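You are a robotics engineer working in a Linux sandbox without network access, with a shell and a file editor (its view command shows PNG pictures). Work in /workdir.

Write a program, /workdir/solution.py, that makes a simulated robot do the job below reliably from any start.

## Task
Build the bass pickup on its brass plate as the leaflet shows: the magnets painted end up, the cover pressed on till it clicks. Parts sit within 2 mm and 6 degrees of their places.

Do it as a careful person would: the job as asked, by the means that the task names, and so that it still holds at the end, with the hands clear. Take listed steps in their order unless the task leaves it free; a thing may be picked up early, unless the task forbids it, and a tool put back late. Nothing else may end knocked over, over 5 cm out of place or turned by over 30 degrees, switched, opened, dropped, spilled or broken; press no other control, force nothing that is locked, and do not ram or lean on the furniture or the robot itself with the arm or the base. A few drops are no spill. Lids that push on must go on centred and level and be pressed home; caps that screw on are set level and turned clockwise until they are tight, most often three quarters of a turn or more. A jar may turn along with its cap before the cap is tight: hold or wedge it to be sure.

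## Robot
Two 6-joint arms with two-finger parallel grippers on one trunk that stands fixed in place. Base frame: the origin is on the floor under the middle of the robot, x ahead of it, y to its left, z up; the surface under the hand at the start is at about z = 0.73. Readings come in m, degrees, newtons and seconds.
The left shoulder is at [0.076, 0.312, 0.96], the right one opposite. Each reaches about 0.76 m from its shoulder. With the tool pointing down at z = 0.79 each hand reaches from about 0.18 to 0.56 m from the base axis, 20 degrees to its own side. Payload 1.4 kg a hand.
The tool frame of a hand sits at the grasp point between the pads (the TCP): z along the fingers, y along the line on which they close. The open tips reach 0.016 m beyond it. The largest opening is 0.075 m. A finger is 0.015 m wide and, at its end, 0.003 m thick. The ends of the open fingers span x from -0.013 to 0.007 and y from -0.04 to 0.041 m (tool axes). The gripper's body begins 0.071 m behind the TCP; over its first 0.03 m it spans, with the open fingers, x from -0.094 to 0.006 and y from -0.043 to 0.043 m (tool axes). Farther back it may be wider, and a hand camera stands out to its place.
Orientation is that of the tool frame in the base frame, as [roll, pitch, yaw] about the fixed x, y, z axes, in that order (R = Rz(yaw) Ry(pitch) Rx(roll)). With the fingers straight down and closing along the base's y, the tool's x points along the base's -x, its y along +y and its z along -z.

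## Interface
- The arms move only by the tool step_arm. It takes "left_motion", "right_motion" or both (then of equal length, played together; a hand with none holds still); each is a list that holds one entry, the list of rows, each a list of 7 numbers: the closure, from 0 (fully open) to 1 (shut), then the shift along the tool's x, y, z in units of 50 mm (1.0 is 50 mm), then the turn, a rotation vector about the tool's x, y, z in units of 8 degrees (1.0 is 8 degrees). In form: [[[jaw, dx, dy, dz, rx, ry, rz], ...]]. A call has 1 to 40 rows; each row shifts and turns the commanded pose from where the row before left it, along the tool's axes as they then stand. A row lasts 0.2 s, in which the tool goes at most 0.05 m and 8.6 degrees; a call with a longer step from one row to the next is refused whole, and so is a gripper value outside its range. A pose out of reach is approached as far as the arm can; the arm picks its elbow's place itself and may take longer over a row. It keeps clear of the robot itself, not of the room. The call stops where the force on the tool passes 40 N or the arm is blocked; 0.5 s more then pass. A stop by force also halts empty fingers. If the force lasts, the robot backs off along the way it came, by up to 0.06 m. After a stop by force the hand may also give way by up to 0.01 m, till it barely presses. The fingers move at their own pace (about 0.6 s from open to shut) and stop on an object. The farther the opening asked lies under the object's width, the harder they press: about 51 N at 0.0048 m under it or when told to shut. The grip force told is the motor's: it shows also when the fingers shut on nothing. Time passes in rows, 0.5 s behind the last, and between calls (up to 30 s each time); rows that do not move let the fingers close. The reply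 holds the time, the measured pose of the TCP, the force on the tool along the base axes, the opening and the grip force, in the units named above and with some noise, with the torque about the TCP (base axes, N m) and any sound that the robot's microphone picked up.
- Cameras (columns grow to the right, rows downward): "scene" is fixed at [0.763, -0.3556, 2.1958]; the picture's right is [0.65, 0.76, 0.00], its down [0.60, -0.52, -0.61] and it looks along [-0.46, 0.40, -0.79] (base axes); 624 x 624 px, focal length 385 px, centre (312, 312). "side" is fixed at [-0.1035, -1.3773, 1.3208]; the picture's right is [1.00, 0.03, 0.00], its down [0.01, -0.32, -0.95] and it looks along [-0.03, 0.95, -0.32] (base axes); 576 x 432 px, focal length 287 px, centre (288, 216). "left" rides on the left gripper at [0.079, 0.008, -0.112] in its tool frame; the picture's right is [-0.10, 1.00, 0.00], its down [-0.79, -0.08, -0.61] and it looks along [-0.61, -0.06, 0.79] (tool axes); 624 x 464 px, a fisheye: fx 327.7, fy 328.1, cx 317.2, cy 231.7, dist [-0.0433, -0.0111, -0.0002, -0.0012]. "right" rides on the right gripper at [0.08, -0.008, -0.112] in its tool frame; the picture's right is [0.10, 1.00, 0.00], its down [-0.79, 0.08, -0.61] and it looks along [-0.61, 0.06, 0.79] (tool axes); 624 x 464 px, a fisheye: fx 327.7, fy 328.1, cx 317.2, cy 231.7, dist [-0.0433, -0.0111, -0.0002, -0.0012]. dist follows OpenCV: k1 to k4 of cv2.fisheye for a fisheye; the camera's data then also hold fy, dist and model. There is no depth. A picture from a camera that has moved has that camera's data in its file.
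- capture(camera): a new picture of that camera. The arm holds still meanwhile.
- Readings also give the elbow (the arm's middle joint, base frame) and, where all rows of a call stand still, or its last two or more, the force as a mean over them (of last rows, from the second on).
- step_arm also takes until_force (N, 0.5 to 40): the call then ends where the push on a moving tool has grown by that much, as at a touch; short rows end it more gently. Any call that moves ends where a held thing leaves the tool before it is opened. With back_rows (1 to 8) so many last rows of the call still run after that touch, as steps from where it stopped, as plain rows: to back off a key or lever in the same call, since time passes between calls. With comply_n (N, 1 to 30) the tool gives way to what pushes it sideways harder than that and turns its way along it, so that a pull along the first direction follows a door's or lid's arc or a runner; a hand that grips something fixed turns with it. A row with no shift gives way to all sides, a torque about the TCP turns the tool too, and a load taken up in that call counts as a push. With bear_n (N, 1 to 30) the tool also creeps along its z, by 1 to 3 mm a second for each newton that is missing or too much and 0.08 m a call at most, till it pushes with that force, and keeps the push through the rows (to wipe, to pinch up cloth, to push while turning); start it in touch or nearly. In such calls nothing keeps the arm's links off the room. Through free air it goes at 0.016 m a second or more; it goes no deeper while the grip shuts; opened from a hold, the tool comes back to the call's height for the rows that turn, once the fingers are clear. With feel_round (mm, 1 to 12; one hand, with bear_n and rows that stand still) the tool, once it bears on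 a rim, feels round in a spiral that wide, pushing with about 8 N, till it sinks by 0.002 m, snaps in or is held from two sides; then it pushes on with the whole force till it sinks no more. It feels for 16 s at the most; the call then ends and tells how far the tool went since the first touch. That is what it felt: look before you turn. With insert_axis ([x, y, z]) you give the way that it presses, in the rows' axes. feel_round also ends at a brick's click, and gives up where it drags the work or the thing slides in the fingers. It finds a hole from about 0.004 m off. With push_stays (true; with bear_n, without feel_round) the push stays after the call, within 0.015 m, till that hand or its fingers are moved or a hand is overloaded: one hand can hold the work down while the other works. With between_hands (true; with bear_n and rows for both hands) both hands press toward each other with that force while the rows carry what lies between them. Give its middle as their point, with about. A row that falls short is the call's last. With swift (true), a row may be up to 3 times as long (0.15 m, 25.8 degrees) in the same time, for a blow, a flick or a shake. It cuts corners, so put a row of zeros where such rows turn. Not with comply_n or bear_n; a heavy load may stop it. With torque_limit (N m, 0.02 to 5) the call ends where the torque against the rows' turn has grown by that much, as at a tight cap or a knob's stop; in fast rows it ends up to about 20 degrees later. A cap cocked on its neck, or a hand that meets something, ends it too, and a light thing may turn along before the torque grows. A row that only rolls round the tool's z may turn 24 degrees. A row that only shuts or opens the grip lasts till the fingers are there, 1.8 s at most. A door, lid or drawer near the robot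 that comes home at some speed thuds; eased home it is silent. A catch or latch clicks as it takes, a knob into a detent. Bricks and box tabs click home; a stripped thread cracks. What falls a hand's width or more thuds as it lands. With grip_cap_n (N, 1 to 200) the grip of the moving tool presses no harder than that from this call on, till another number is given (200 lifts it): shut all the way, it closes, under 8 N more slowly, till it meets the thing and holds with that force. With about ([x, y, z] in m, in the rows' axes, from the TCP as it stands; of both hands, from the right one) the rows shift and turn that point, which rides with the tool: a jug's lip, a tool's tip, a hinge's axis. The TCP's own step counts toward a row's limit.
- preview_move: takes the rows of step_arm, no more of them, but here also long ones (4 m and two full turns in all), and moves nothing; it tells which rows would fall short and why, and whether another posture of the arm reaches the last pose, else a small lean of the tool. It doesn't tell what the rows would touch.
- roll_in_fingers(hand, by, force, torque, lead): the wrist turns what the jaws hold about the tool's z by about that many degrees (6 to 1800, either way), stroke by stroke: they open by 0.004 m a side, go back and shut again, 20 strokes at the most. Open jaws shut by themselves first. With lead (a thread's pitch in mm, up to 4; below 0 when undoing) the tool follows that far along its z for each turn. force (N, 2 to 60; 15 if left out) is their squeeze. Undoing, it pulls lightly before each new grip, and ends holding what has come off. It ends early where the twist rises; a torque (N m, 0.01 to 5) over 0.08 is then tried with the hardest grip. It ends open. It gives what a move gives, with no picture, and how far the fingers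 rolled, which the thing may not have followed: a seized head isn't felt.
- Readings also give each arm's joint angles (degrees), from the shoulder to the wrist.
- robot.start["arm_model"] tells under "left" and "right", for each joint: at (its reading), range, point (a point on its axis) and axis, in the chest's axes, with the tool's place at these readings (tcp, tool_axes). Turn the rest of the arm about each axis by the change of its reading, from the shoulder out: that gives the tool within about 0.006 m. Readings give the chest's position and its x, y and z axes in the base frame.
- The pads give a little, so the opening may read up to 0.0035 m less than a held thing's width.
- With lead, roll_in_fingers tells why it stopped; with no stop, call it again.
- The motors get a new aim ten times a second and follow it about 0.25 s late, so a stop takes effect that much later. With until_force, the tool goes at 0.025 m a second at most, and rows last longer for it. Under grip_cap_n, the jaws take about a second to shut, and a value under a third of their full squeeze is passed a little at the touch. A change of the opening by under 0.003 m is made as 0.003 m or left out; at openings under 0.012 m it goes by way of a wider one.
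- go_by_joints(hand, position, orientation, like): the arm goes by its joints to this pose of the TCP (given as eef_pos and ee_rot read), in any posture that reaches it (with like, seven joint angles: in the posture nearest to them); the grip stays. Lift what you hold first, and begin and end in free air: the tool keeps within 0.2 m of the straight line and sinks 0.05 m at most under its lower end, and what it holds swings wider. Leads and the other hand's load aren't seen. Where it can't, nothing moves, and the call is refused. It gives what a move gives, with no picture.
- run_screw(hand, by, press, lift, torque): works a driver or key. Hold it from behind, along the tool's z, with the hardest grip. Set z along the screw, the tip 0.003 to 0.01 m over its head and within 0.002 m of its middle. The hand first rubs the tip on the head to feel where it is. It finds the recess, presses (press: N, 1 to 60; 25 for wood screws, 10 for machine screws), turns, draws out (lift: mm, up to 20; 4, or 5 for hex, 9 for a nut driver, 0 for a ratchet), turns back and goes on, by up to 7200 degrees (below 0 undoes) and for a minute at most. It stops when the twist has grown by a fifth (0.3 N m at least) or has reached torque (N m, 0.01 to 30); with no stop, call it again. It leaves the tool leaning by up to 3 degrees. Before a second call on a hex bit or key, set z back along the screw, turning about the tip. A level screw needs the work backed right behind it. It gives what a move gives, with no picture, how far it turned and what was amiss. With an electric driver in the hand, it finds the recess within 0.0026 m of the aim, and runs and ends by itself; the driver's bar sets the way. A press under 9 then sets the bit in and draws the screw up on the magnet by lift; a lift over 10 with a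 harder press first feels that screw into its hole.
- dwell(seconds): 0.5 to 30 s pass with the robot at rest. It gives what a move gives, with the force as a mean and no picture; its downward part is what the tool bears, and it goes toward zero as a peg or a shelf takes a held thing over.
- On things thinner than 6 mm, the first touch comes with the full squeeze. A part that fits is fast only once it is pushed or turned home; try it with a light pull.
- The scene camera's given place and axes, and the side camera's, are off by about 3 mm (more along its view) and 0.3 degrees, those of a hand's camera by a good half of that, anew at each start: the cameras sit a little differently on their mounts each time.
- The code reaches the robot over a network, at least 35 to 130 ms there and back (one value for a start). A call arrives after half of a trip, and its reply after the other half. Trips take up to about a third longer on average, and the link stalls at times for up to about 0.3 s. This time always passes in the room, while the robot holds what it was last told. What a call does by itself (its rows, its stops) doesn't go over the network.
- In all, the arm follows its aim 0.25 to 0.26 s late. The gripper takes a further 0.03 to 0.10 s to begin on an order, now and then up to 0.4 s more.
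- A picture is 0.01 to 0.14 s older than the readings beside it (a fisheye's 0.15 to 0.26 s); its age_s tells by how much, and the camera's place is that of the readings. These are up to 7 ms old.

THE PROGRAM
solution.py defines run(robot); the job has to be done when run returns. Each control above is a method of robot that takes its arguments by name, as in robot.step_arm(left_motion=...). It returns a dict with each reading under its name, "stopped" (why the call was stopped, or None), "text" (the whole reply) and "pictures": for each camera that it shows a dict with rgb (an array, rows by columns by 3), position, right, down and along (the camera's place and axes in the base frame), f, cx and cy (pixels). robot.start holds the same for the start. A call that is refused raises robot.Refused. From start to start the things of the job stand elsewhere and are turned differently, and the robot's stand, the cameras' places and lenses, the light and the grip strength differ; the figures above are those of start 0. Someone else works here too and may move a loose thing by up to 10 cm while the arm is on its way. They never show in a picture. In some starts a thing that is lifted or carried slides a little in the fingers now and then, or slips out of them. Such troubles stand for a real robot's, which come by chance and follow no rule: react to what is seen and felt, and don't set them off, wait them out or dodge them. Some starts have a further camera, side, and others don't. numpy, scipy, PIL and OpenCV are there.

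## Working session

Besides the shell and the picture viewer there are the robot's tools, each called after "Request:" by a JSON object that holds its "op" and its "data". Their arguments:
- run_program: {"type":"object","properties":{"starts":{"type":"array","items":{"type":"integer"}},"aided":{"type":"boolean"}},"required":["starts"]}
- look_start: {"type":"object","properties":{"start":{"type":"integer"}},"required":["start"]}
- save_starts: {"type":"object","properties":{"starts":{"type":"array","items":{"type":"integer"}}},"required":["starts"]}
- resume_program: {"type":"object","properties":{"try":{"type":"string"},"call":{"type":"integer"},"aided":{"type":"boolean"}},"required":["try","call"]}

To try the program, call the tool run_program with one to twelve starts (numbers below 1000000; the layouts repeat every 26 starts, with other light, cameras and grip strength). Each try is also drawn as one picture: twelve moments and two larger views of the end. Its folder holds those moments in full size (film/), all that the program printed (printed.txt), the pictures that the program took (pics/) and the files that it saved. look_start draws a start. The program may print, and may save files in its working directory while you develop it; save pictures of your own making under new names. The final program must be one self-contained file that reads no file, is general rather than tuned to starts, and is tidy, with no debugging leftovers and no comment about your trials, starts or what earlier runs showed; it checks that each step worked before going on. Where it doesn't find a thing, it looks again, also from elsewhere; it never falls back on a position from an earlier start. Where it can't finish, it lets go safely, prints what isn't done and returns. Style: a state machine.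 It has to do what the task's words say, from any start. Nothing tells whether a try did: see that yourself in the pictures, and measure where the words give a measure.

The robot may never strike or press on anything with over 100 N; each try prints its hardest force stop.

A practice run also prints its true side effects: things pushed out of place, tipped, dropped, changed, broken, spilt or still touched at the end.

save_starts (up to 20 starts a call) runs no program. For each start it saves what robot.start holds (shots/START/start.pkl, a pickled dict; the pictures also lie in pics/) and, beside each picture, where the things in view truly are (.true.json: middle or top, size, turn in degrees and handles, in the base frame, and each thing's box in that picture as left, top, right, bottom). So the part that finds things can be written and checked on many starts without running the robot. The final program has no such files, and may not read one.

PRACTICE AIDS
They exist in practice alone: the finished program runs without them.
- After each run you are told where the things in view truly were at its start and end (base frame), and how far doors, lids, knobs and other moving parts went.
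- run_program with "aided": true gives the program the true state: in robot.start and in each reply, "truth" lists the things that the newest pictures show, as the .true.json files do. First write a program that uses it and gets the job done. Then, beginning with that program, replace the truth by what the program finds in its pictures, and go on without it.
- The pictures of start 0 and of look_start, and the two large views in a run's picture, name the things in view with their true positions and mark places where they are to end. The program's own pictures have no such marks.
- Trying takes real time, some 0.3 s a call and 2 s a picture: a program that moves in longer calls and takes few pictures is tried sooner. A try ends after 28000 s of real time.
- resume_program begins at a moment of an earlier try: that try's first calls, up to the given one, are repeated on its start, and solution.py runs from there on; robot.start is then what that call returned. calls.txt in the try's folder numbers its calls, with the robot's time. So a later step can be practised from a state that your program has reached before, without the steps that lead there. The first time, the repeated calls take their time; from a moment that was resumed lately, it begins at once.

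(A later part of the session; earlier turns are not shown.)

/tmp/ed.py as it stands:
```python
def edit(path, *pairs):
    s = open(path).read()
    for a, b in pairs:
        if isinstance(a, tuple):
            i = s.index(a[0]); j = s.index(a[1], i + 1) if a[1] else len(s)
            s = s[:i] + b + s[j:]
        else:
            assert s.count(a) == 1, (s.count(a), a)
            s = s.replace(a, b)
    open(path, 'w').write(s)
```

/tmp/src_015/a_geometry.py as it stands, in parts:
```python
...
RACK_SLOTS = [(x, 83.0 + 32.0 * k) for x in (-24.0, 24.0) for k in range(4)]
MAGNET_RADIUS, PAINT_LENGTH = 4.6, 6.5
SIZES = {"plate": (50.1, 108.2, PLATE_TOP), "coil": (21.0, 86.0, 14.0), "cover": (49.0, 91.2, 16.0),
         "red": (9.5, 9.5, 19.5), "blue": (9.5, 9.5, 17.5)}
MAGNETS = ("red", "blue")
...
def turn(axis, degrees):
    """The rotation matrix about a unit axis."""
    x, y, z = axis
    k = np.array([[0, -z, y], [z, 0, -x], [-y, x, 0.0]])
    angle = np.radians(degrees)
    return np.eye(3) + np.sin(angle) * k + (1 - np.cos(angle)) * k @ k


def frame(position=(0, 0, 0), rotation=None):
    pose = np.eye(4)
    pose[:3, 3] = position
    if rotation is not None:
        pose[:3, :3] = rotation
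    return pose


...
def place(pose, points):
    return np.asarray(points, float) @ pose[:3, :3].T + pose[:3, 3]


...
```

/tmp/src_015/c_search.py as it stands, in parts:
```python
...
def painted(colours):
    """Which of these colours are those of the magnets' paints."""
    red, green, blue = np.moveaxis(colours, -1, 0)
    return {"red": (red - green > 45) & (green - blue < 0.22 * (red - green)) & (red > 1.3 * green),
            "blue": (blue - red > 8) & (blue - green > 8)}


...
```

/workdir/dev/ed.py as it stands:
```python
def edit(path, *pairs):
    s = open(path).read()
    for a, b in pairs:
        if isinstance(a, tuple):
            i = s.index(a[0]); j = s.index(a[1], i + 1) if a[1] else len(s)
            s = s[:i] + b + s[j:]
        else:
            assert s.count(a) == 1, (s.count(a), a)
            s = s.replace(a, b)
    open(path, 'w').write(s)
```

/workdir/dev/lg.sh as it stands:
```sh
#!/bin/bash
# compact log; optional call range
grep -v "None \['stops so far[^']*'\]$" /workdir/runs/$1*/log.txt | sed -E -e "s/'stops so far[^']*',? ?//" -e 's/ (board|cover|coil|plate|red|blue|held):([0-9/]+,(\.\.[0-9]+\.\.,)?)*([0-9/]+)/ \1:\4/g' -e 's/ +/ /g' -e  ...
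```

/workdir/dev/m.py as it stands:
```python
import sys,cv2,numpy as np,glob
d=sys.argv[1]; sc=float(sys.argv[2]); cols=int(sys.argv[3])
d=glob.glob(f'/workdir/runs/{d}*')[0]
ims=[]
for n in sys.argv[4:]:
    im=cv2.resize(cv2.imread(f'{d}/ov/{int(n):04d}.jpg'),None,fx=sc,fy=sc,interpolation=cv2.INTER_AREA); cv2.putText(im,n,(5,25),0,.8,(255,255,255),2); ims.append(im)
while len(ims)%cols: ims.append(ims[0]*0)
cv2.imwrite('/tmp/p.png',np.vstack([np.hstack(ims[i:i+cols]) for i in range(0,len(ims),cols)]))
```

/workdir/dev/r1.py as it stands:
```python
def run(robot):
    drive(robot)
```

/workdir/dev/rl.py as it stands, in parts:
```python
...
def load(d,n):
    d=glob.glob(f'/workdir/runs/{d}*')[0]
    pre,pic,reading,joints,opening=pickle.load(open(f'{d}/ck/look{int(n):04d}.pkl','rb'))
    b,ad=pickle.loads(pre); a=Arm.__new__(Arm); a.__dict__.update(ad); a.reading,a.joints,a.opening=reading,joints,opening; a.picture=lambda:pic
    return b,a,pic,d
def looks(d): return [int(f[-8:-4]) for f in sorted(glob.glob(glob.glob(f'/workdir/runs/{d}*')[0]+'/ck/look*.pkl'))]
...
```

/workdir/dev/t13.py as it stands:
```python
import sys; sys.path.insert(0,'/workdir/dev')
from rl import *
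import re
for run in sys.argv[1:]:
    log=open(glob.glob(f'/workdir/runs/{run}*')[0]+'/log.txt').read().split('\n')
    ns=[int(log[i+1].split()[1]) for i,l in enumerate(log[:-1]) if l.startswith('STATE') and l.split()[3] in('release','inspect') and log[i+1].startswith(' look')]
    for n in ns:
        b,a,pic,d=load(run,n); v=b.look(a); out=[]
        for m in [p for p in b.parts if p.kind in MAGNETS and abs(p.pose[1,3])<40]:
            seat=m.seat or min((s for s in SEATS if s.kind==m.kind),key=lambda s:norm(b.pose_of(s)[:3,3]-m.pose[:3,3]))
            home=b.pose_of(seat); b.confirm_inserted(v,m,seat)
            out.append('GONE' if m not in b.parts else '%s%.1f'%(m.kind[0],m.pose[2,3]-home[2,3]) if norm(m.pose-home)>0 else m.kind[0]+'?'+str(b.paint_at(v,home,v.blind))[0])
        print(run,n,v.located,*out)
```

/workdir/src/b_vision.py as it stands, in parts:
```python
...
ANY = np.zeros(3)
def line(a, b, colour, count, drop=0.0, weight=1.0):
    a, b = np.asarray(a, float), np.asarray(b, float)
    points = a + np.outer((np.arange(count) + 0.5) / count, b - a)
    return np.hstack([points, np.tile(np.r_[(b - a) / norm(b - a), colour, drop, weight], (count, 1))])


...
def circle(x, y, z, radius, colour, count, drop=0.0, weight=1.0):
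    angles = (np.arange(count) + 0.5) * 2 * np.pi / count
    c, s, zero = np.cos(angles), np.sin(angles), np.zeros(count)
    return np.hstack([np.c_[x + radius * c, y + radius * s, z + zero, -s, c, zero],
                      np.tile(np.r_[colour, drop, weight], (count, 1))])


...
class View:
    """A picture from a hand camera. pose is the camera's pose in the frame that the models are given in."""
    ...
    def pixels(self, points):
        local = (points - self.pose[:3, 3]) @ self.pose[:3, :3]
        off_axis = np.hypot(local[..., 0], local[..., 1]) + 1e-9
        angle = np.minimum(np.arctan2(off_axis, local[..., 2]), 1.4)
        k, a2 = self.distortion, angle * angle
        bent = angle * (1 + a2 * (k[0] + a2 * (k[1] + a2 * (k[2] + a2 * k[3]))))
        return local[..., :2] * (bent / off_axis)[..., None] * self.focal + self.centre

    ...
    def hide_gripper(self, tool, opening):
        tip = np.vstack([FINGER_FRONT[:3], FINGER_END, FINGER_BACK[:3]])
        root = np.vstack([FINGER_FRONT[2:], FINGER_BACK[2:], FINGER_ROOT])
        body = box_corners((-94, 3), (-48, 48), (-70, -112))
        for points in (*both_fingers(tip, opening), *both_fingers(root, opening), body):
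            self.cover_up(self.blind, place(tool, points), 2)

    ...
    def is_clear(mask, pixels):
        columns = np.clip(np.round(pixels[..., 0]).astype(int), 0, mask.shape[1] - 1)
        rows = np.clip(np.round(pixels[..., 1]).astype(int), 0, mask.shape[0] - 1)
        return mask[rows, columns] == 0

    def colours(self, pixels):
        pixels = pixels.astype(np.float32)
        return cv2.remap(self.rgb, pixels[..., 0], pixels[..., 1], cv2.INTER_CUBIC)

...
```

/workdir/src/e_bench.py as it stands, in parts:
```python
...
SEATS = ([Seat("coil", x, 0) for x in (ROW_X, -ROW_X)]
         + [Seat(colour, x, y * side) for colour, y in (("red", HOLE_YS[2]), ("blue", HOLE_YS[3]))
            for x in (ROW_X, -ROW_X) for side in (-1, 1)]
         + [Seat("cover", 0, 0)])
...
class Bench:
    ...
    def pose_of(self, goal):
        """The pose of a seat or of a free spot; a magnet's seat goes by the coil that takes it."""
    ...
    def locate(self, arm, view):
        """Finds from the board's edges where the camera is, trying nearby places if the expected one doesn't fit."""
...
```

View /tmp/p.png

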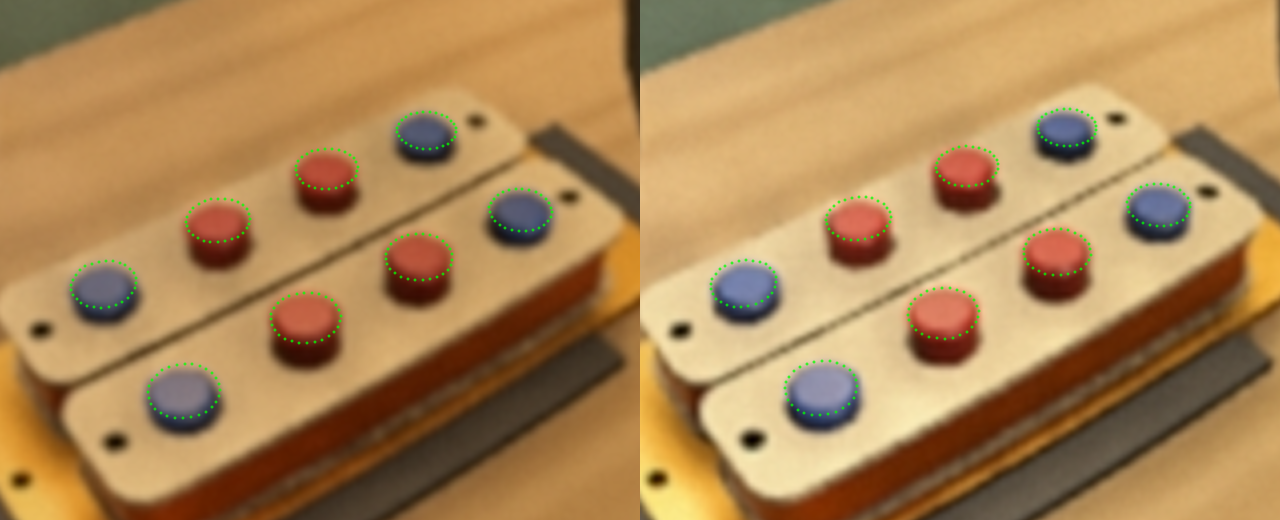

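```bash
cd /workdir && cat > dev/t14.py <<'EOF'
import sys; sys.path.insert(0,'/workdir/dev')
from rl import *
S=[]
for run in sys.argv[1:]:
    for n in looks(run)[::5]:
        b,a,pic,d=load(run,n)
        v=View(pic,a.pose@a.mount); v.hide_gripper(a.pose,a.opening); b.locate(a,v)
        if not v.located or a.load: continue
        mags=[p for p in b.parts if p.kind in MAGNETS]
        places=[(frame((x,y,SIZES[c][2])),c,'rack') for x,y in RACK_SLOTS for c in MAGNETS]
        if sum(p.kind=='coil' and bool(p.seat) for p in b.parts)==2 and not any(p.kind=='cover' and abs(p.pose[1,3])<30 for p in b.parts): places+=[(b.pose_of(s),s.kind,'seat') for s in SEATS[2:10]]
        for pose,c,w in places:
            m=[p for p in mags if norm(p.pose[:2,3]-pose[:2,3])<4]
            if m and m[0].kind!=c: continue
            eye=place(inv(pose),v.pose[:3,3]); near=MAGNET_RADIUS*eye*(1,1,0)/norm(eye[:2])
            top=np.vstack([circle(0,0,-1,r,ANY,8)[:,:3] for r in (1.5,3)]); side=[turn(Z,an)@near-dp*Z for an in (-40,-15,15,40) for dp in (1.5,2.5)]
            if norm(eye)>260: continue
            r=[]
            for pts in (top,side):
                px=v.pixels(place(pose,pts))
                if v.is_clear(v.blind,px).mean()>0.9: r.append(np.median(v.colours(px[None])[0],0))
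            if len(r)==2: S.append((run,n,w,c if m else 'none',*r))
pickle.dump(S,open('/tmp/S.pkl','wb'))
im=np.full((500,1000,3),255,np.uint8)
for s in S:
    for k in (0,1):
        r,g,bl=np.maximum(s[4+k],1); x,y=np.log(r/g),np.log(bl/g)
        cv2.circle(im,(int(500*k+130+x*250),int(200-y*300)),2,{'red':(0,0,255),'blue':(255,0,0),'none':(0,150,0) if s[2]=='rack' else (0,0,0)}[s[3]],-1)
for k in (0,1):
    for t in (0,.5,1): cv2.line(im,(int(500*k+130+t*250),0),(int(500*k+130+t*250),500),(200,200,200))
for t in (-.5,0,.5): cv2.line(im,(0,int(200-t*300)),(1000,int(200-t*300)),(200,200,200))
cv2.imwrite('/tmp/p.png',im); print(len(S))
EOF
python3 dev/t14.py 015_start0 015_start4 015_start9 015_start11 016_start1 016_start12
```

```text
712
```

View /tmp/p.png

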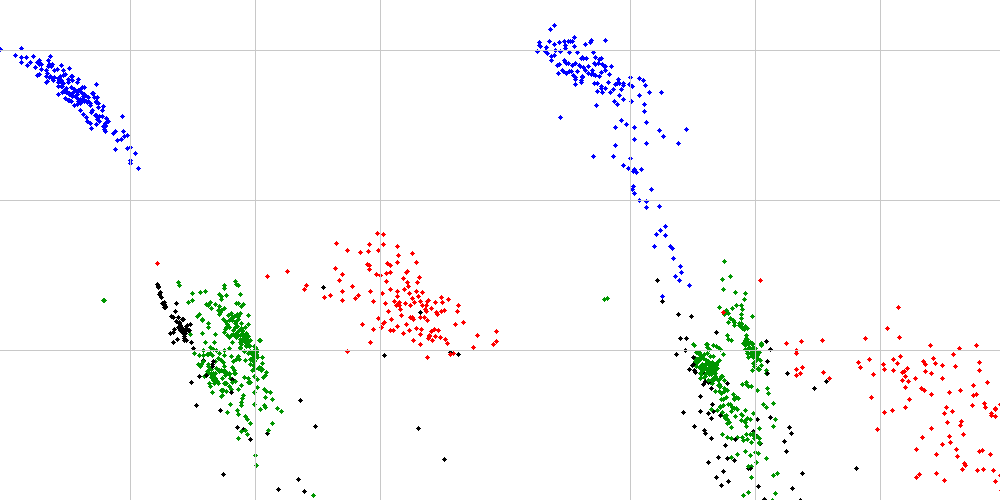

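```bash
cd /workdir && python3 - <<'EOF'
import sys; sys.path.insert(0, '/workdir/dev')
from ed import edit
edit('src/c_search.py', ('"blue": (blue - red > 8) & (blue - green > 8)}', '"blue": (blue > 30) & (blue > green) & (blue > 0.92 * red)}'))
EOF
dev/build.sh dev/r1.py; python3 dev/t13.py 015_start11 | tail -5
```

```text
015_start11 931 True b?b r-0.4 r?r r-0.0 r-0.1
015_start11 994 True b?b r?r r?r b?b r0.0 r?r
015_start11 1048 True b?h r?r r?r b?b r-0.0 b?b r-0.2
015_start11 1095 True b-0.7 r-0.7 r-0.4 b-0.4 r0.5 b0.1 b-0.2 r0.7
015_start11 1099 True b?b r?r r?r b?b GONE b?b b?b GONE
```

Request:
{"op": "run_program", "data": {"starts": [0,4,9,11,2,6], "aided": true}}

```text
start 0: the program ran to its end; ended at 1002 s after 626 calls; force stops 0; side effects: none; picture: runs/018_start0/film.png
truly, at the start (base frame, m): wound coil middle [0.458, 0.086, 0.746], turned -101.0 degrees; wound coil middle [0.461, -0.276, 0.744], turned -76.0 degrees; blue pole magnet middle [0.574, 0.097, 0.748], turned -90.0 degrees; red pole magnet middle [0.574, 0.129, 0.749], turned -90.0 degrees; red pole magnet middle [0.526, 0.065, 0.749], turned -90.0 degrees; blue pole magnet middle [0.526, 0.129, 0.748], turned -90.0 degrees; blue pole magnet middle [0.574, 0.065, 0.748], turned -90.0 degrees; red pole magnet middle [0.574, 0.033, 0.749], turned -90.0 degrees; red pole magnet middle [0.526, 0.097, 0.749], turned -90.0 degrees; blue pole magnet middle [0.526, 0.033, 0.748], turned -90.0 degrees; black pickup cover middle [0.542, -0.277, 0.744], turned 177.0 degrees; brass pickup plate middle [0.55, -0.05, 0.743], turned -90.0 degrees; pickup kit board middle [0.55, -0.05, 0.738], turned -90.0 degrees; yellow band t-shirt middle [0.655, 0.414, 0.765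], its own corners (two of the hem, then the upper outer ends) [[0.65, 0.333, 0.732], [0.632, 0.409, 0.731], [0.753, 0.43, 0.731], [0.582, 0.353, 0.733]], the middle of its top edge [0.708, 0.506, 0.732], 17% lying open
truly, at the end (base frame, m): wound coil middle [0.556, -0.052, 0.749], turned -90.0 degrees; wound coil middle [0.534, -0.053, 0.749], turned 90.0 degrees; blue pole magnet middle [0.57, 0.095, 0.748], turned -90.0 degrees; red pole magnet middle [0.534, -0.063, 0.752], turned -101.0 degrees; red pole magnet middle [0.556, -0.062, 0.752], turned -89.0 degrees; blue pole magnet middle [0.557, -0.024, 0.751], turned -111.0 degrees; blue pole magnet middle [0.534, -0.082, 0.751], turned -93.0 degrees; red pole magnet middle [0.534, -0.043, 0.752], turned -89.0 degrees; red pole magnet middle [0.556, -0.043, 0.752], turned -67.0 degrees; blue pole magnet middle [0.556, -0.081, 0.751], turned -86.0 degrees; black pickup cover middle [0.539, -0.28, 0.743], turned 180.0 degrees; pickup kit board middle [0.545, -0.052, 0.738], turned -90.0 degrees; brass pickup plate middle [0.545, -0.053, 0.743], turned -90.0 degrees; pickup leaflet middle [0.834, 0.029, 0.863], turned -92.0 degrees; yellow band t-shirt middle [0.655, 0.414, 0.765], its own corners (two of the hem, then the upper outer ends) [[0.65, 0.333, 0.732], [0.632, 0.409, 0.731], [0.753, 0.43, 0.731], [0.582, 0.353, 0.733]], the middle of its top edge [0.708, 0.506, 0.732], 17% lying open; orange pick tin middle [0.5, -0.51, 0.552], turned -95.0 degrees

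start 4: the program ran to its end; ended at 544 s after 297 calls; force stops 0; side effects: none; picture: runs/018_start4/film.png
truly, at the start (base frame, m): wound coil middle [0.39, 0.149, 0.743], turned -54.0 degrees; wound coil middle [0.447, -0.171, 0.743], turned 163.0 degrees; blue pole magnet middle [0.524, 0.197, 0.748], turned -90.0 degrees; red pole magnet middle [0.524, 0.229, 0.749], turned -90.0 degrees; red pole magnet middle [0.476, 0.165, 0.749], turned -90.0 degrees; blue pole magnet middle [0.476, 0.229, 0.748], turned -90.0 degrees; blue pole magnet middle [0.524, 0.165, 0.748], turned -90.0 degrees; red pole magnet middle [0.524, 0.133, 0.749], turned -90.0 degrees; red pole magnet middle [0.476, 0.197, 0.749], turned -90.0 degrees; black pickup cover middle [0.448, -0.085, 0.747], turned -87.0 degrees; brass pickup plate middle [0.5, 0.05, 0.743], turned -90.0 degrees; pickup kit board middle [0.5, 0.05, 0.738], turned -90.0 degrees; yellow band t-shirt middle [0.605, 0.514, 0.765], its own corners (two of the hem, then the upper outer ends) [[0.601, 0.433, 0.732], [0.582, 0.509, 0.731], [0.703, 0.53, 0.731], [0.532, 0.453, 0.733]], the middle of its top edge [0.658, 0.606, 0.732], 17% lying open
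truly, at the end (base frame, m): wound coil middle [0.448, 0.061, 0.75], turned 78.0 degrees; wound coil middle [0.511, 0.05, 0.749], turned -90.0 degrees; blue pole magnet middle [0.524, 0.197, 0.748], turned -90.0 degrees; red pole magnet middle [0.524, 0.229, 0.749], turned -90.0 degrees; red pole magnet middle [0.476, 0.165, 0.749], turned -90.0 degrees; blue pole magnet middle [0.476, 0.229, 0.748], turned -90.0 degrees; blue pole magnet middle [0.524, 0.165, 0.748], turned -90.0 degrees; red pole magnet middle [0.524, 0.133, 0.749], turned -90.0 degrees; red pole magnet middle [0.476, 0.197, 0.749], turned -90.0 degrees; blue pole magnet middle [0.476, 0.133, 0.748], turned -90.0 degrees; black pickup cover middle [0.448, -0.085, 0.747], turned -87.0 degrees; pickup kit board middle [0.5, 0.05, 0.738], turned -90.0 degrees; orange pick tin middle [0.45, -0.41, 0.552], turned -95.0 degrees; yellow band t-shirt middle [0.605, 0.514, 0.765], its own corners (two of the hem, then the upper outer ends) [[0.601, 0.433, 0.732], [0.582, 0.509, 0.731], [0.703, 0.53, 0.731], [0.532, 0.453, 0.733]], the middle of its top edge [0.658, 0.606, 0.732], 17% lying open; brass pickup plate middle [0.5, 0.05, 0.743], turned -90.0 degrees; orange cloth middle [0.669, -0.364, 0.749], its own corners [[0.575, -0.398, 0.731], [0.646, -0.443, 0.731], [0.696, -0.329, 0.753], [0.62, -0.337, 0.731]], 22% lying open
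Not done: a coil part isn't in place; a red part isn't in place; a red part isn't in place; a red part isn't in place; a red part isn't in place; a blue part isn't in place; a blue part isn't in place; a blue part isn't in place; a blue part isn't in place; a cover part isn't in place (not found: coil).

start 9: the program ran to its end; ended at 433 s after 240 calls; force stops 0; side effects: none; picture: runs/018_start9/film.png
truly, at the start (base frame, m): wound coil middle [0.586, -0.285, 0.746], turned -61.0 degrees; wound coil middle [0.51, -0.235, 0.746], turned -95.0 degrees; blue pole magnet middle [0.524, 0.047, 0.748], turned -90.0 degrees; red pole magnet middle [0.524, 0.079, 0.749], turned -90.0 degrees; red pole magnet middle [0.476, 0.015, 0.749], turned -90.0 degrees; blue pole magnet middle [0.476, 0.079, 0.748], turned -90.0 degrees; red pole magnet middle [0.524, -0.017, 0.749], turned -90.0 degrees; red pole magnet middle [0.476, 0.047, 0.749], turned -90.0 degrees; blue pole magnet middle [0.476, -0.017, 0.748], turned -90.0 degrees; black pickup cover middle [0.448, -0.235, 0.747], turned -87.0 degrees; brass pickup plate middle [0.5, -0.1, 0.743], turned -90.0 degrees; pickup kit board middle [0.5, -0.1, 0.738], turned -90.0 degrees; yellow band t-shirt middle [0.605, 0.364, 0.765], its own corners (two of the hem, then the upper outer ends) [[0.6, 0.283, 0.732], [0.582, 0.359, 0.731], [0.703, 0.38, 0.731], [0.532, 0.303, 0.733]], the middle of its top edge [0.658, 0.456, 0.732], 17% lying open
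truly, at the end (base frame, m): wound coil middle [0.483, -0.104, 0.753], turned 90.0 degrees; wound coil middle [0.512, -0.1, 0.749], turned -90.0 degrees; blue pole magnet middle [0.524, 0.047, 0.748], turned -90.0 degrees; red pole magnet middle [0.524, 0.079, 0.749], turned -90.0 degrees; red pole magnet middle [0.476, 0.015, 0.749], turned -90.0 degrees; blue pole magnet middle [0.476, 0.079, 0.748], turned -90.0 degrees; blue pole magnet middle [0.524, 0.015, 0.748], turned -90.0 degrees; red pole magnet middle [0.524, -0.017, 0.749], turned -90.0 degrees; red pole magnet middle [0.476, 0.047, 0.749], turned -90.0 degrees; blue pole magnet middle [0.476, -0.017, 0.748], turned -90.0 degrees; black pickup cover middle [0.448, -0.235, 0.747], turned -87.0 degrees; yellow band t-shirt middle [0.605, 0.364, 0.765], its own corners (two of the hem, then the upper outer ends) [[0.6, 0.283, 0.732], [0.582, 0.359, 0.731], [0.703, 0.38, 0.731], [0.532, 0.303, 0.733]], the middle of its top edge [0.658, 0.456, 0.732], 17% lying open; brass pickup plate middle [0.5, -0.1, 0.743], turned -90.0 degrees; pickup kit board middle [0.5, -0.1, 0.738], turned -90.0 degrees; orange cloth middle [0.669, -0.514, 0.749], its own corners [[0.575, -0.548, 0.731], [0.646, -0.593, 0.731], [0.696, -0.479, 0.753], [0.619, -0.487, 0.731]], 22% lying open
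Not done: a coil part isn't in place; a red part isn't in place; a red part isn't in place; a red part isn't in place; a red part isn't in place; a blue part isn't in place; a blue part isn't in place; a blue part isn't in place; a blue part isn't in place; a cover part isn't in place (not found: coil).

start 11: the program ran to its end; ended at 719 s after 504 calls; force stops 0; side effects: none; picture: runs/018_start11/film.png
truly, at the start (base frame, m): wound coil middle [0.449, 0.131, 0.744], turned -108.0 degrees; wound coil middle [0.588, -0.166, 0.746], turned 70.0 degrees; blue pole magnet middle [0.526, 0.179, 0.748], turned -90.0 degrees; red pole magnet middle [0.526, 0.147, 0.749], turned -90.0 degrees; black pickup cover middle [0.482, -0.197, 0.747], turned 105.0 degrees; brass pickup plate middle [0.55, 0.0, 0.743], turned -90.0 degrees; pickup kit board middle [0.55, 0.0, 0.738], turned -90.0 degrees
truly, at the end (base frame, m): wound coil middle [0.536, 0.003, 0.749], turned -90.0 degrees; wound coil middle [0.558, 0.003, 0.749], turned 90.0 degrees; blue pole magnet middle [0.536, 0.032, 0.751], turned -103.0 degrees; red pole magnet middle [0.536, 0.013, 0.752], turned -107.0 degrees; red pole magnet middle [0.559, -0.007, 0.752], turned -89.0 degrees; blue pole magnet middle [0.558, 0.032, 0.751], turned -90.0 degrees; blue pole magnet middle [0.536, -0.026, 0.751], turned -93.0 degrees; red pole magnet middle [0.536, -0.006, 0.752], turned 132.0 degrees; red pole magnet middle [0.559, 0.012, 0.752], turned -84.0 degrees; blue pole magnet middle [0.559, -0.026, 0.751], turned -90.0 degrees; black pickup cover middle [0.48, -0.195, 0.747], turned 105.0 degrees; yellow band t-shirt middle [0.655, 0.464, 0.765], its own corners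 (two of the hem, then the upper outer ends) [[0.65, 0.383, 0.732], [0.632, 0.459, 0.731], [0.753, 0.48, 0.731], [0.582, 0.403, 0.733]], the middle of its top edge [0.708, 0.556, 0.732], 17% lying open; orange pick tin middle [0.5, -0.46, 0.552], turned -95.0 degrees; pickup kit board middle [0.548, 0.003, 0.738], turned -90.0 degrees
Not done: a red part isn't in place; a cover part isn't in place (the red part doesn't show at its place).

start 2: the program ran to its end; ended at 608 s after 400 calls; force stops 0; side effects: none; picture: runs/018_start2/film.png
truly, at the start (base frame, m): wound coil middle [0.561, -0.039, 0.746], turned -87.0 degrees; wound coil middle [0.488, -0.227, 0.746], turned 103.0 degrees; blue pole magnet middle [0.524, 0.097, 0.748], turned -90.0 degrees; red pole magnet middle [0.524, 0.129, 0.749], turned -90.0 degrees; red pole magnet middle [0.476, 0.065, 0.749], turned -90.0 degrees; blue pole magnet middle [0.476, 0.129, 0.748], turned -90.0 degrees; blue pole magnet middle [0.524, 0.065, 0.748], turned -90.0 degrees; red pole magnet middle [0.524, 0.033, 0.749], turned -90.0 degrees; red pole magnet middle [0.476, 0.097, 0.749], turned -90.0 degrees; blue pole magnet middle [0.476, 0.033, 0.748], turned -90.0 degrees; black pickup cover middle [0.415, -0.253, 0.744], turned -79.0 degrees; brass pickup plate middle [0.5, -0.05, 0.743], turned -90.0 degrees; pickup kit board middle [0.5, -0.05, 0.738], turned -90.0 degrees; yellow band t-shirt middle [0.605, 0.414, 0.765], its own corners (two of the hem, then the upper outer ends) [[0.6, 0.333, 0.732], [0.582, 0.409, 0.731], [0.703, 0.43, 0.731], [0.532, 0.353, 0.733]], the middle of its top edge [0.658, 0.506, 0.732], 17% lying open
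truly, at the end (base frame, m): wound coil middle [0.51, -0.05, 0.749], turned -90.0 degrees; wound coil middle [0.488, -0.05, 0.749], turned -90.0 degrees; blue pole magnet middle [0.488, -0.021, 0.751], turned -85.0 degrees; red pole magnet middle [0.488, -0.04, 0.752], turned -86.0 degrees; red pole magnet middle [0.51, -0.059, 0.752], turned -91.0 degrees; blue pole magnet middle [0.51, -0.021, 0.751], turned -91.0 degrees; blue pole magnet middle [0.488, -0.078, 0.751], turned -85.0 degrees; red pole magnet middle [0.488, -0.059, 0.752], turned -95.0 degrees; red pole magnet middle [0.51, -0.04, 0.752], turned -89.0 degrees; blue pole magnet middle [0.51, -0.078, 0.751], turned -89.0 degrees; black pickup cover middle [0.499, -0.05, 0.75], turned 90.0 degrees; yellow band t-shirt middle [0.605, 0.414, 0.765], its own corners (two of the hem, then the upper outer ends) [[0.6, 0.333, 0.732], [0.582, 0.409, 0.731], [0.703, 0.43, 0.731], [0.532, 0.353, 0.733]], the middle of its top edge [0.658, 0.506, 0.732], 17% lying open; brass pickup plate middle [0.499, -0.05, 0.743], turned -90.0 degrees; pickup kit board middle [0.499, -0.05, 0.738], turned -90.0 degrees; orange cloth middle [0.669, -0.464, 0.749], its own corners [[0.575, -0.498, 0.731], [0.646, -0.543, 0.731], [0.696, -0.429, 0.753], [0.62, -0.437, 0.731]], 22% lying open; order board middle [0.495, -0.51, 0.539], turned -90.0 degrees
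The pickup is built, and its cover has clicked.

start 6: the program ran to its end; ended at 675 s after 490 calls; force stops 0; side effects: none; picture: runs/018_start6/film.png
truly, at the start (base frame, m): wound coil middle [0.627, 0.047, 0.746], turned 138.0 degrees; wound coil middle [0.56, -0.085, 0.746], turned -95.0 degrees; blue pole magnet middle [0.574, 0.197, 0.748], turned -90.0 degrees; red pole magnet middle [0.574, 0.229, 0.749], turned -90.0 degrees; red pole magnet middle [0.526, 0.165, 0.749], turned -90.0 degrees; blue pole magnet middle [0.526, 0.229, 0.748], turned -90.0 degrees; blue pole magnet middle [0.574, 0.165, 0.748], turned -90.0 degrees; red pole magnet middle [0.574, 0.133, 0.749], turned -90.0 degrees; red pole magnet middle [0.526, 0.197, 0.749], turned -90.0 degrees; blue pole magnet middle [0.526, 0.133, 0.748], turned -90.0 degrees; black pickup cover middle [0.445, -0.169, 0.743], turned -75.0 degrees; brass pickup plate middle [0.55, 0.05, 0.743], turned -90.0 degrees; pickup kit board middle [0.55, 0.05, 0.738], turned -90.0 degrees
truly, at the end (base frame, m): wound coil middle [0.535, 0.052, 0.749], turned 90.0 degrees; wound coil middle [0.557, 0.052, 0.749], turned -90.0 degrees; blue pole magnet middle [0.536, 0.081, 0.751], turned -111.0 degrees; red pole magnet middle [0.536, 0.062, 0.752], turned -109.0 degrees; red pole magnet middle [0.558, 0.042, 0.752], turned 48.0 degrees; blue pole magnet middle [0.558, 0.08, 0.751], turned 110.0 degrees; blue pole magnet middle [0.535, 0.023, 0.751], turned -110.0 degrees; red pole magnet middle [0.536, 0.043, 0.752], turned -87.0 degrees; red pole magnet middle [0.558, 0.061, 0.752], turned -90.0 degrees; blue pole magnet middle [0.558, 0.023, 0.751], turned -90.0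 degrees; black pickup cover middle [0.547, 0.052, 0.75], turned -90.0 degrees; pickup kit board middle [0.547, 0.052, 0.738], turned -90.0 degrees; brass pickup plate middle [0.547, 0.052, 0.743], turned -90.0 degrees; yellow band t-shirt middle [0.655, 0.514, 0.765], its own corners (two of the hem, then the upper outer ends) [[0.651, 0.433, 0.732], [0.632, 0.509, 0.731], [0.753, 0.53, 0.731], [0.582, 0.453, 0.733]], the middle of its top edge [0.708, 0.606, 0.732], 17% lying open; order board middle [0.545, -0.41, 0.539], turned -90.0 degrees
The pickup is built, and its cover has clicked.
```

```bash
cd /workdir && dev/lg.sh 018_start9 13 135 | cut -c1-170 | grep -v "^ parts"
```

```text
STATE 13 t18 choose 
STATE 13 t18 approach right coil(9.9 -135.1 14.0 y-4.6 t2.0) pitch -24 open 35 spin 0 lean 0 
 look 18 r ok corr [0.24 13.35 0.41 -0.25 -0.61 -0.17] op 35.1 board:169/169 plate:53/55 cover:137/159 coil:51/51 
 look 21 r ok corr [-0.34 2.42 0.42 0.09 -0. 0.17] op 35.1 board:135/135 plate:38/40 cover:144/163 coil:88/88 
 MISS [-0.31 4.57 2.89 0.09 -0.15 0.22] lead [-1.06 -1.1 -3.46]
STATE 21 t32 surround 
 look 24 r ok corr [0.19 -1.96 -0.02 0.02 -0.01 -0.18] op 35.1 board:113/113 cover:147/174 coil:130/131 
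 MISS [-0.29 -1.39 0.06 -0.15 0.12 -0.01] lead [-0.44 -0.25 -3.55]
STATE 24 t36 grasp 
 look 27 r ok corr [-0.13 -0. -0.34 0.1 0.11 0.02] op 21.0 board:114/114 cover:157/190 coil:152/152 
 DEPTH 8.0 of 8.5
STATE 28 t41 carry 
 look 31 r ok corr [-0.32 -0.14 -0.33 -0.16 -0.12 0.01] op 21.0 board:140/141 coil:152/152 plate:42/44 cover:147/186 load coil(5.5 -134.7 49.1 y-4.9 t1.5) [0.44 0.02 11.9
 look 34 r ok corr [4.42 -3.86 -3.25 -0.13 0.25 0.01] op 21.0 board:246/246 coil:99/126 plate:47/53 load coil(14.5 -4.8 47.1 y-0.2 t0.2) [0.39 0.01 12. ] 
STATE 34 t46 lower_into_place 
 look 37 r ok corr [0.25 0.91 -0.27 0.02 0.02 0.15] op 21.0 board:253/253 coil:116/126 plate:55/64 load coil(10.7 1.4 23.2 y0.2 t0.7) [0.38 -0. 12.05] 
 MISS [-0.54 1.37 -1.76 -0.3 0.23 0.18] lead [2.04 0.05 -0.42]
 look 40 r ok corr [-0.34 0.82 0.85 0.02 -0.1 -0.03] op 21.0 board:249/249 coil:122/126 plate:51/55 load coil(13.5 1.6 22.6 y0.2 t0.5) [0.41 -0.01 11.99] 
 MISS [2.23 1.65 5.06 0.1 -0.27 0.2 ] lead [-0.35 -0.81 -4.84]
 OFF coil [2.98 6.24] [2.24 1.65 6.03] t0.5
 look 43 r ok corr [-0.02 -0.11 -0.31 0.04 0.01 -0.04] op 21.0 board:248/249 coil:118/126 plate:50/53 load coil(13.1 0.2 25.7 y0.3 t0.5) [0.41 -0.01 12. ] 
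 MISS [1.91 0.23 0.68 0.14 -0.32 0.29] lead [0.14 -0.2 -1.5 ]
 look 46 r ok corr [-0.25 -0.05 -0.25 0.04 0.05 0.04] op 21.0 board:249/249 coil:121/125 plate:54/65 load coil(11.7 0.0 17.3 y-0.0 t0.2) [0.45 -0.02 11.92] 
 MISS [0.42 0.08 -0.32 -0.04 0.28 -0.01] lead [0.36 -0.11 -0.66]
 OFF coil [0.41 0.81] [0.39 0.06 0.67] t0.2
STATE 46 t62 release 
 look 50 r ok corr [-0.22 -0.42 -0.68 0.05 -0.01 -0.05] op 26.9 board:256/257 plate:79/94 coil:140/152 
 OFF coil [0.42 0.36] [0.39 0.12 0.2 ] t0.2
STATE 50 t66 choose 
STATE 50 t66 approach right coil(86.4 -185.2 13.5 y29.4 t0.6) pitch -24 open 35 spin -180 lean 0 
 look 54 r ok corr [0.67 2.55 0.05 0.04 -0. -0.13] op 34.9 board:41/41 coil:152/152 
 look 57 r ok corr [1.06 1.84 0.21 0.07 0.06 0.27] op 34.9 board:36/36 coil:152/152 
 MISS [1.63 4.95 2.29 -0.15 -0.22 0.49] lead [0.29 -2.9 -4.79]
STATE 57 t80 surround 
 look 60 r ok corr [-0.36 -0.2 -0.89 0.01 0. -0.02] op 34.9 board:34/34 coil:150/152 
 MISS [-0.54 -0.38 -1.21 0.06 -0.02 -0.06] lead [0.45 -2.36 -4.12]
STATE 60 t84 grasp 
 look 63 r ok corr [-0.05 0.05 0.29 -0.03 0.03 0.02] op 20.6 board:33/33 coil:121/125 
 DEPTH 2.1 of 3.0
STATE 64 t88 carry 
 look 67 r ok corr [-0.3 -0.76 -0.58 -0.14 0.05 -0.12] op 20.6 board:43/44 coil:99/125 load coil(81.0 -187.0 49.1 y29.4 t1.2) [-2.98 0.06 16.73] 
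 look 70 r ok corr [0.11 1.24 0.16 0.08 -0.12 0.09] op 0.0 board:279/285 coil:90/90 plate:15/40 load coil(-9.7 1.2 48.9 y-179.8 t0.7) [-2.98 0.06 16.73] 
STATE 70 t100 recover !! 1 the coil part slipped out
STATE 70 t100 choose 
STATE 70 t100 survey 
 TEXT 71 stopped in row 1 (right hand): the held thing left the tool; the commanded pose is now the measured one ['stopped in row 1 (right hand): the held thing left the 
STATE 71 t101 recover !! 2 stopped in row 1 (right hand): the held thing left the tool; the commanded pose is now the measured one
STATE 71 t101 choose 
STATE 71 t101 survey 
 look 75 r ok corr [3.54 -1.3 0.03 -0.18 0.03 -0.13] op 75.0 board:305/330 plate:56/98 coil:149/152 
 look 79 r ok corr [-1.14 0.88 -0.07 0.12 0.03 0.15] op 75.0 board:251/259 plate:48/78 coil:152/152 
 look 83 r ok corr [2.56 -0.98 -0.92 0. -0.31 -0.14] op 75.0 board:334/336 
 look 87 r ok corr [-7.49 0.42 -0.81 -0.03 0.19 0.14] op 75.0 board:256/287 
 look 92 l ok corr [1.45 2.1 2.21 -0.25 -0.23 0.22] op 75.0 board:214/224 
 look 97 r ok corr [1.28 -0.03 0.09 0.07 -0.08 -0. ] op 75.0 board:320/325 
 look 102 l ok corr [1.94 2.74 -0.94 -0.25 -0.26 -0.09] op 75.0 board:263/304 
 look 107 r ok corr [-0.18 2.05 0.94 -0.14 -0.01 0.18] op 75.0 board:107/107 
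 look 111 r ok corr [0.44 -1.07 0.99 0.12 -0.15 -0.2 ] op 75.0 board:73/73 
 look 115 r ok corr [-1.34 -0.68 0.29 0.08 0.15 -0.04] op 75.0 board:106/117 
 look 119 r ok corr [3.44 2.31 -0.01 -0.06 -0.41 -0.14] op 75.0 board:132/132 
 look 124 l ok corr [1.27 1.47 1.48 -0.1 -0.26 0.19] op 75.0 board:299/329 
 look 128 l ok corr [1.49 -0.29 -0.06 -0.18 -0.04 -0.04] op 75.0 board:72/79 
 look 133 r LOST corr [0. 0. 0. 0. 0. 0.] op 75.0 board:20/20 
```

```bash
cd /workdir && dev/lg.sh 018_start4 13 150 | cut -c1-170 | grep -v "^ parts" | head -70; python3 dev/m.py 018_start9 0.4 2 63 67 70 75
```

```text
STATE 13 t19 choose 
STATE 13 t19 approach right coil(-52.8 -223.3 9.4 y73.5 t21.5) pitch 36 open 35 spin -180 lean 0 
 look 18 r ok corr [3.4 3.65 -7.25 0.13 0.24 0.16] op 35.1 board:207/221 cover:191/204 coil:146/152 
 look 21 r ok corr [-0.69 0.51 0.33 0.09 0.05 0.08] op 35.1 board:163/173 cover:182/204 coil:144/152 
 MISS [0.52 1.33 0.79 -0.01 -0.03 -0.11] lead [-1.39 0.18 -1.56]
STATE 21 t34 surround 
 look 24 r ok corr [0.31 -0.06 0.4 -0.01 -0.02 -0.06] op 35.1 board:131/136 cover:185/204 coil:135/152 
 MISS [-0.31 -0.51 0.17 -0. 0.24 -0.07] lead [-0.75 0.63 -1.34]
STATE 24 t38 grasp 
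 look 27 r ok corr [-0.47 -0.27 0.26 -0.12 0.04 -0.02] op 20.6 board:132/137 cover:181/204 coil:108/123 
 DEPTH 7.0 of 8.5
STATE 28 t42 carry 
 look 31 r ok corr [-0.12 0.68 -0.5 0.15 -0.01 0.1 ] op 20.6 board:207/218 coil:106/123 cover:180/204 load coil(-58.3 -224.9 54.0 y73.0 t16.1) [-0.48 -0.07 13.2 ] 
 look 34 r ok corr [-3.53 -6.07 -2.81 -0.52 0.68 -0.04] op 20.6 board:278/291 coil:96/152 plate:68/84 load coil(6.9 -8.8 44.1 y179.8 t1.2) [-0.13 -0.07 12.72] 
STATE 34 t50 lower_into_place 
 look 37 r ok corr [-1.77 1.84 -0.17 -0.06 0.07 0.39] op 20.6 board:267/281 coil:65/152 plate:67/82 load coil(10.4 2.3 27.4 y-179.8 t0.2) [0.09 -0.1 12.36] 
 MISS [-0.96 2.52 2.23 -0.13 0.11 0.31] lead [0.05 1.06 -0.79]
 look 40 r ok corr [0.37 -0.1 0.38 0.02 0.03 -0.02] op 20.6 board:243/264 coil:51/152 plate:63/74 load coil(11.8 -0.6 18.5 y-179.8 t0.1) [0.24 -0.09 12.1 ] 
 MISS [0.29 -0.5 0.86 -0.02 -0.04 0.29] lead [0.11 1.47 -1.28]
 OFF coil [0.76 1.96] [0.11 -0.7 1.88] t0.1
STATE 40 t58 release 
 look 44 r ok corr [-0.39 0.29 0.05 -0.02 0.1 -0.02] op 26.7 board:262/279 plate:71/87 coil:75/152 
 OFF coil [0.22 0.26] [-0.13 -0.18 0.14] t0.3
STATE 44 t61 choose 
STATE 44 t61 approach left coil(-110.5 101.5 8.6 y36.2 t7.6) pitch -24 open 35 spin -180 lean 0 
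 look 50 l ok corr [2.31 0.96 1.58 0.23 -0.6 0.02] op 35.1 board:170/177 coil:144/152 
 look 53 l ok corr [-0.42 -1.16 0.16 0.19 0.14 -0.03] op 35.1 board:157/165 coil:136/152 
 MISS [-0.33 -1.77 1.13 0.45 0.05 -0.02] lead [0.5 0.69 -1.55]
STATE 53 t75 surround 
 look 56 l ok corr [-0.49 0.18 -0.04 0.09 0.17 -0.03] op 35.1 board:148/153 coil:138/152 
 MISS [-0.65 -0.35 0.13 0.01 0.32 -0.19] lead [0.92 1.42 -1.33]
STATE 56 t79 grasp 
 look 59 l ok corr [0.14 0.29 -0.9 0. -0.08 -0.08] op 20.6 board:146/147 coil:113/124 
 DEPTH 4.2 of 3.0
 look 64 l ok corr [0.34 0.75 0.38 -0.04 -0.08 0.14] op 20.6 board:148/150 coil:115/124 
 DEPTH 3.2 of 3.0
STATE 65 t87 carry 
 look 68 l ok corr [-0.3 -0.96 -0.41 0.1 0.08 -0.14] op 20.6 board:159/162 coil:99/124 load coil(-111.6 99.7 53.8 y35.5 t7.8) [-2.56 0.03 15.78] 
 TEXT 69 stopped in row 23 (left hand): the held thing left the tool; the commanded pose is now the measured one ['stopped in row 23 (left hand): the held thing left the 
STATE 69 t95 recover !! 1 stopped in row 23 (left hand): the held thing left the tool; the commanded pose is now the measured one
STATE 69 t95 choose 
STATE 69 t95 survey 
 look 73 l ok corr [3.01 2.7 -1.06 0.49 0.23 0.06] op 75.1 board:295/299 plate:72/78 coil:151/152 
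 look 77 l ok corr [0.43 0.08 0.07 -0.05 -0.02 0.14] op 75.1 board:298/302 coil:143/152 
 look 81 l ok corr [2.08 1.1 0.38 -0.11 -0.16 0.09] op 75.1 board:303/308 
 look 85 l ok corr [-1.08 0.83 -1.63 0.05 0.7 -0.08] op 75.1 board:204/208 coil:152/152 
 look 89 l ok corr [-0.26 -2.68 1.14 -0.08 -0.15 -0.08] op 75.1 board:212/225 
 look 93 l ok corr [0.51 0.99 -0.23 0.04 -0.01 0.04] op 75.1 board:235/247 
 look 97 l ok corr [1.57 0.53 0.93 -0.3 0.2 0.03] op 75.1 board:176/218 
 look 101 l ok corr [-1.62 4.62 1.32 0.2 -0.23 0.17] op 75.1 board:192/213 
 look 106 r ok corr [-0.07 0.62 -1.79 0.49 -0.24 -0.19] op 74.8 board:245/266 cover:163/188 
 look 110 r ok corr [-0.86 0.75 0.96 0.03 -0.1 0.06] op 74.8 board:75/75 
 look 114 r ok corr [-0.2 1.38 0.39 0.07 0.03 -0.1 ] op 74.8 board:356/385 cover:142/153 
 look 119 l ok corr [0. -0.19 0.67 -0.21 -0.26 -0.11] op 75.1 board:177/199 
 look 124 r ok corr [3.76 -0.57 2.18 0.21 -0.31 -0.07] op 74.8 board:215/221 
 look 129 l ok corr [0.07 -0.56 0.54 0.14 0.01 0.03] op 75.1 board:86/97 
 look 134 r ok corr [-1.32 1.96 0.42 0.14 0.2 0.01] op 74.8 board:41/41 
 look 139 l ok corr [-1.98 -1.77 -2.39 0.46 0.07 -0.01] op 75.1 board:59/67 
 look 144 r ok corr [-1.66 -4.18 -0.65 0.41 -0.06 -0.29] op 74.8 board:72/72 
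STATE 144 t236 recover !! 4 not found: coil
STATE 144 t236 choose 
STATE 144 t236 survey 
 look 149 l ok corr [1.24 1.95 1.1 -0.33 -0.09 0.16] op 75.1 board:294/298 coil:151/152 
```

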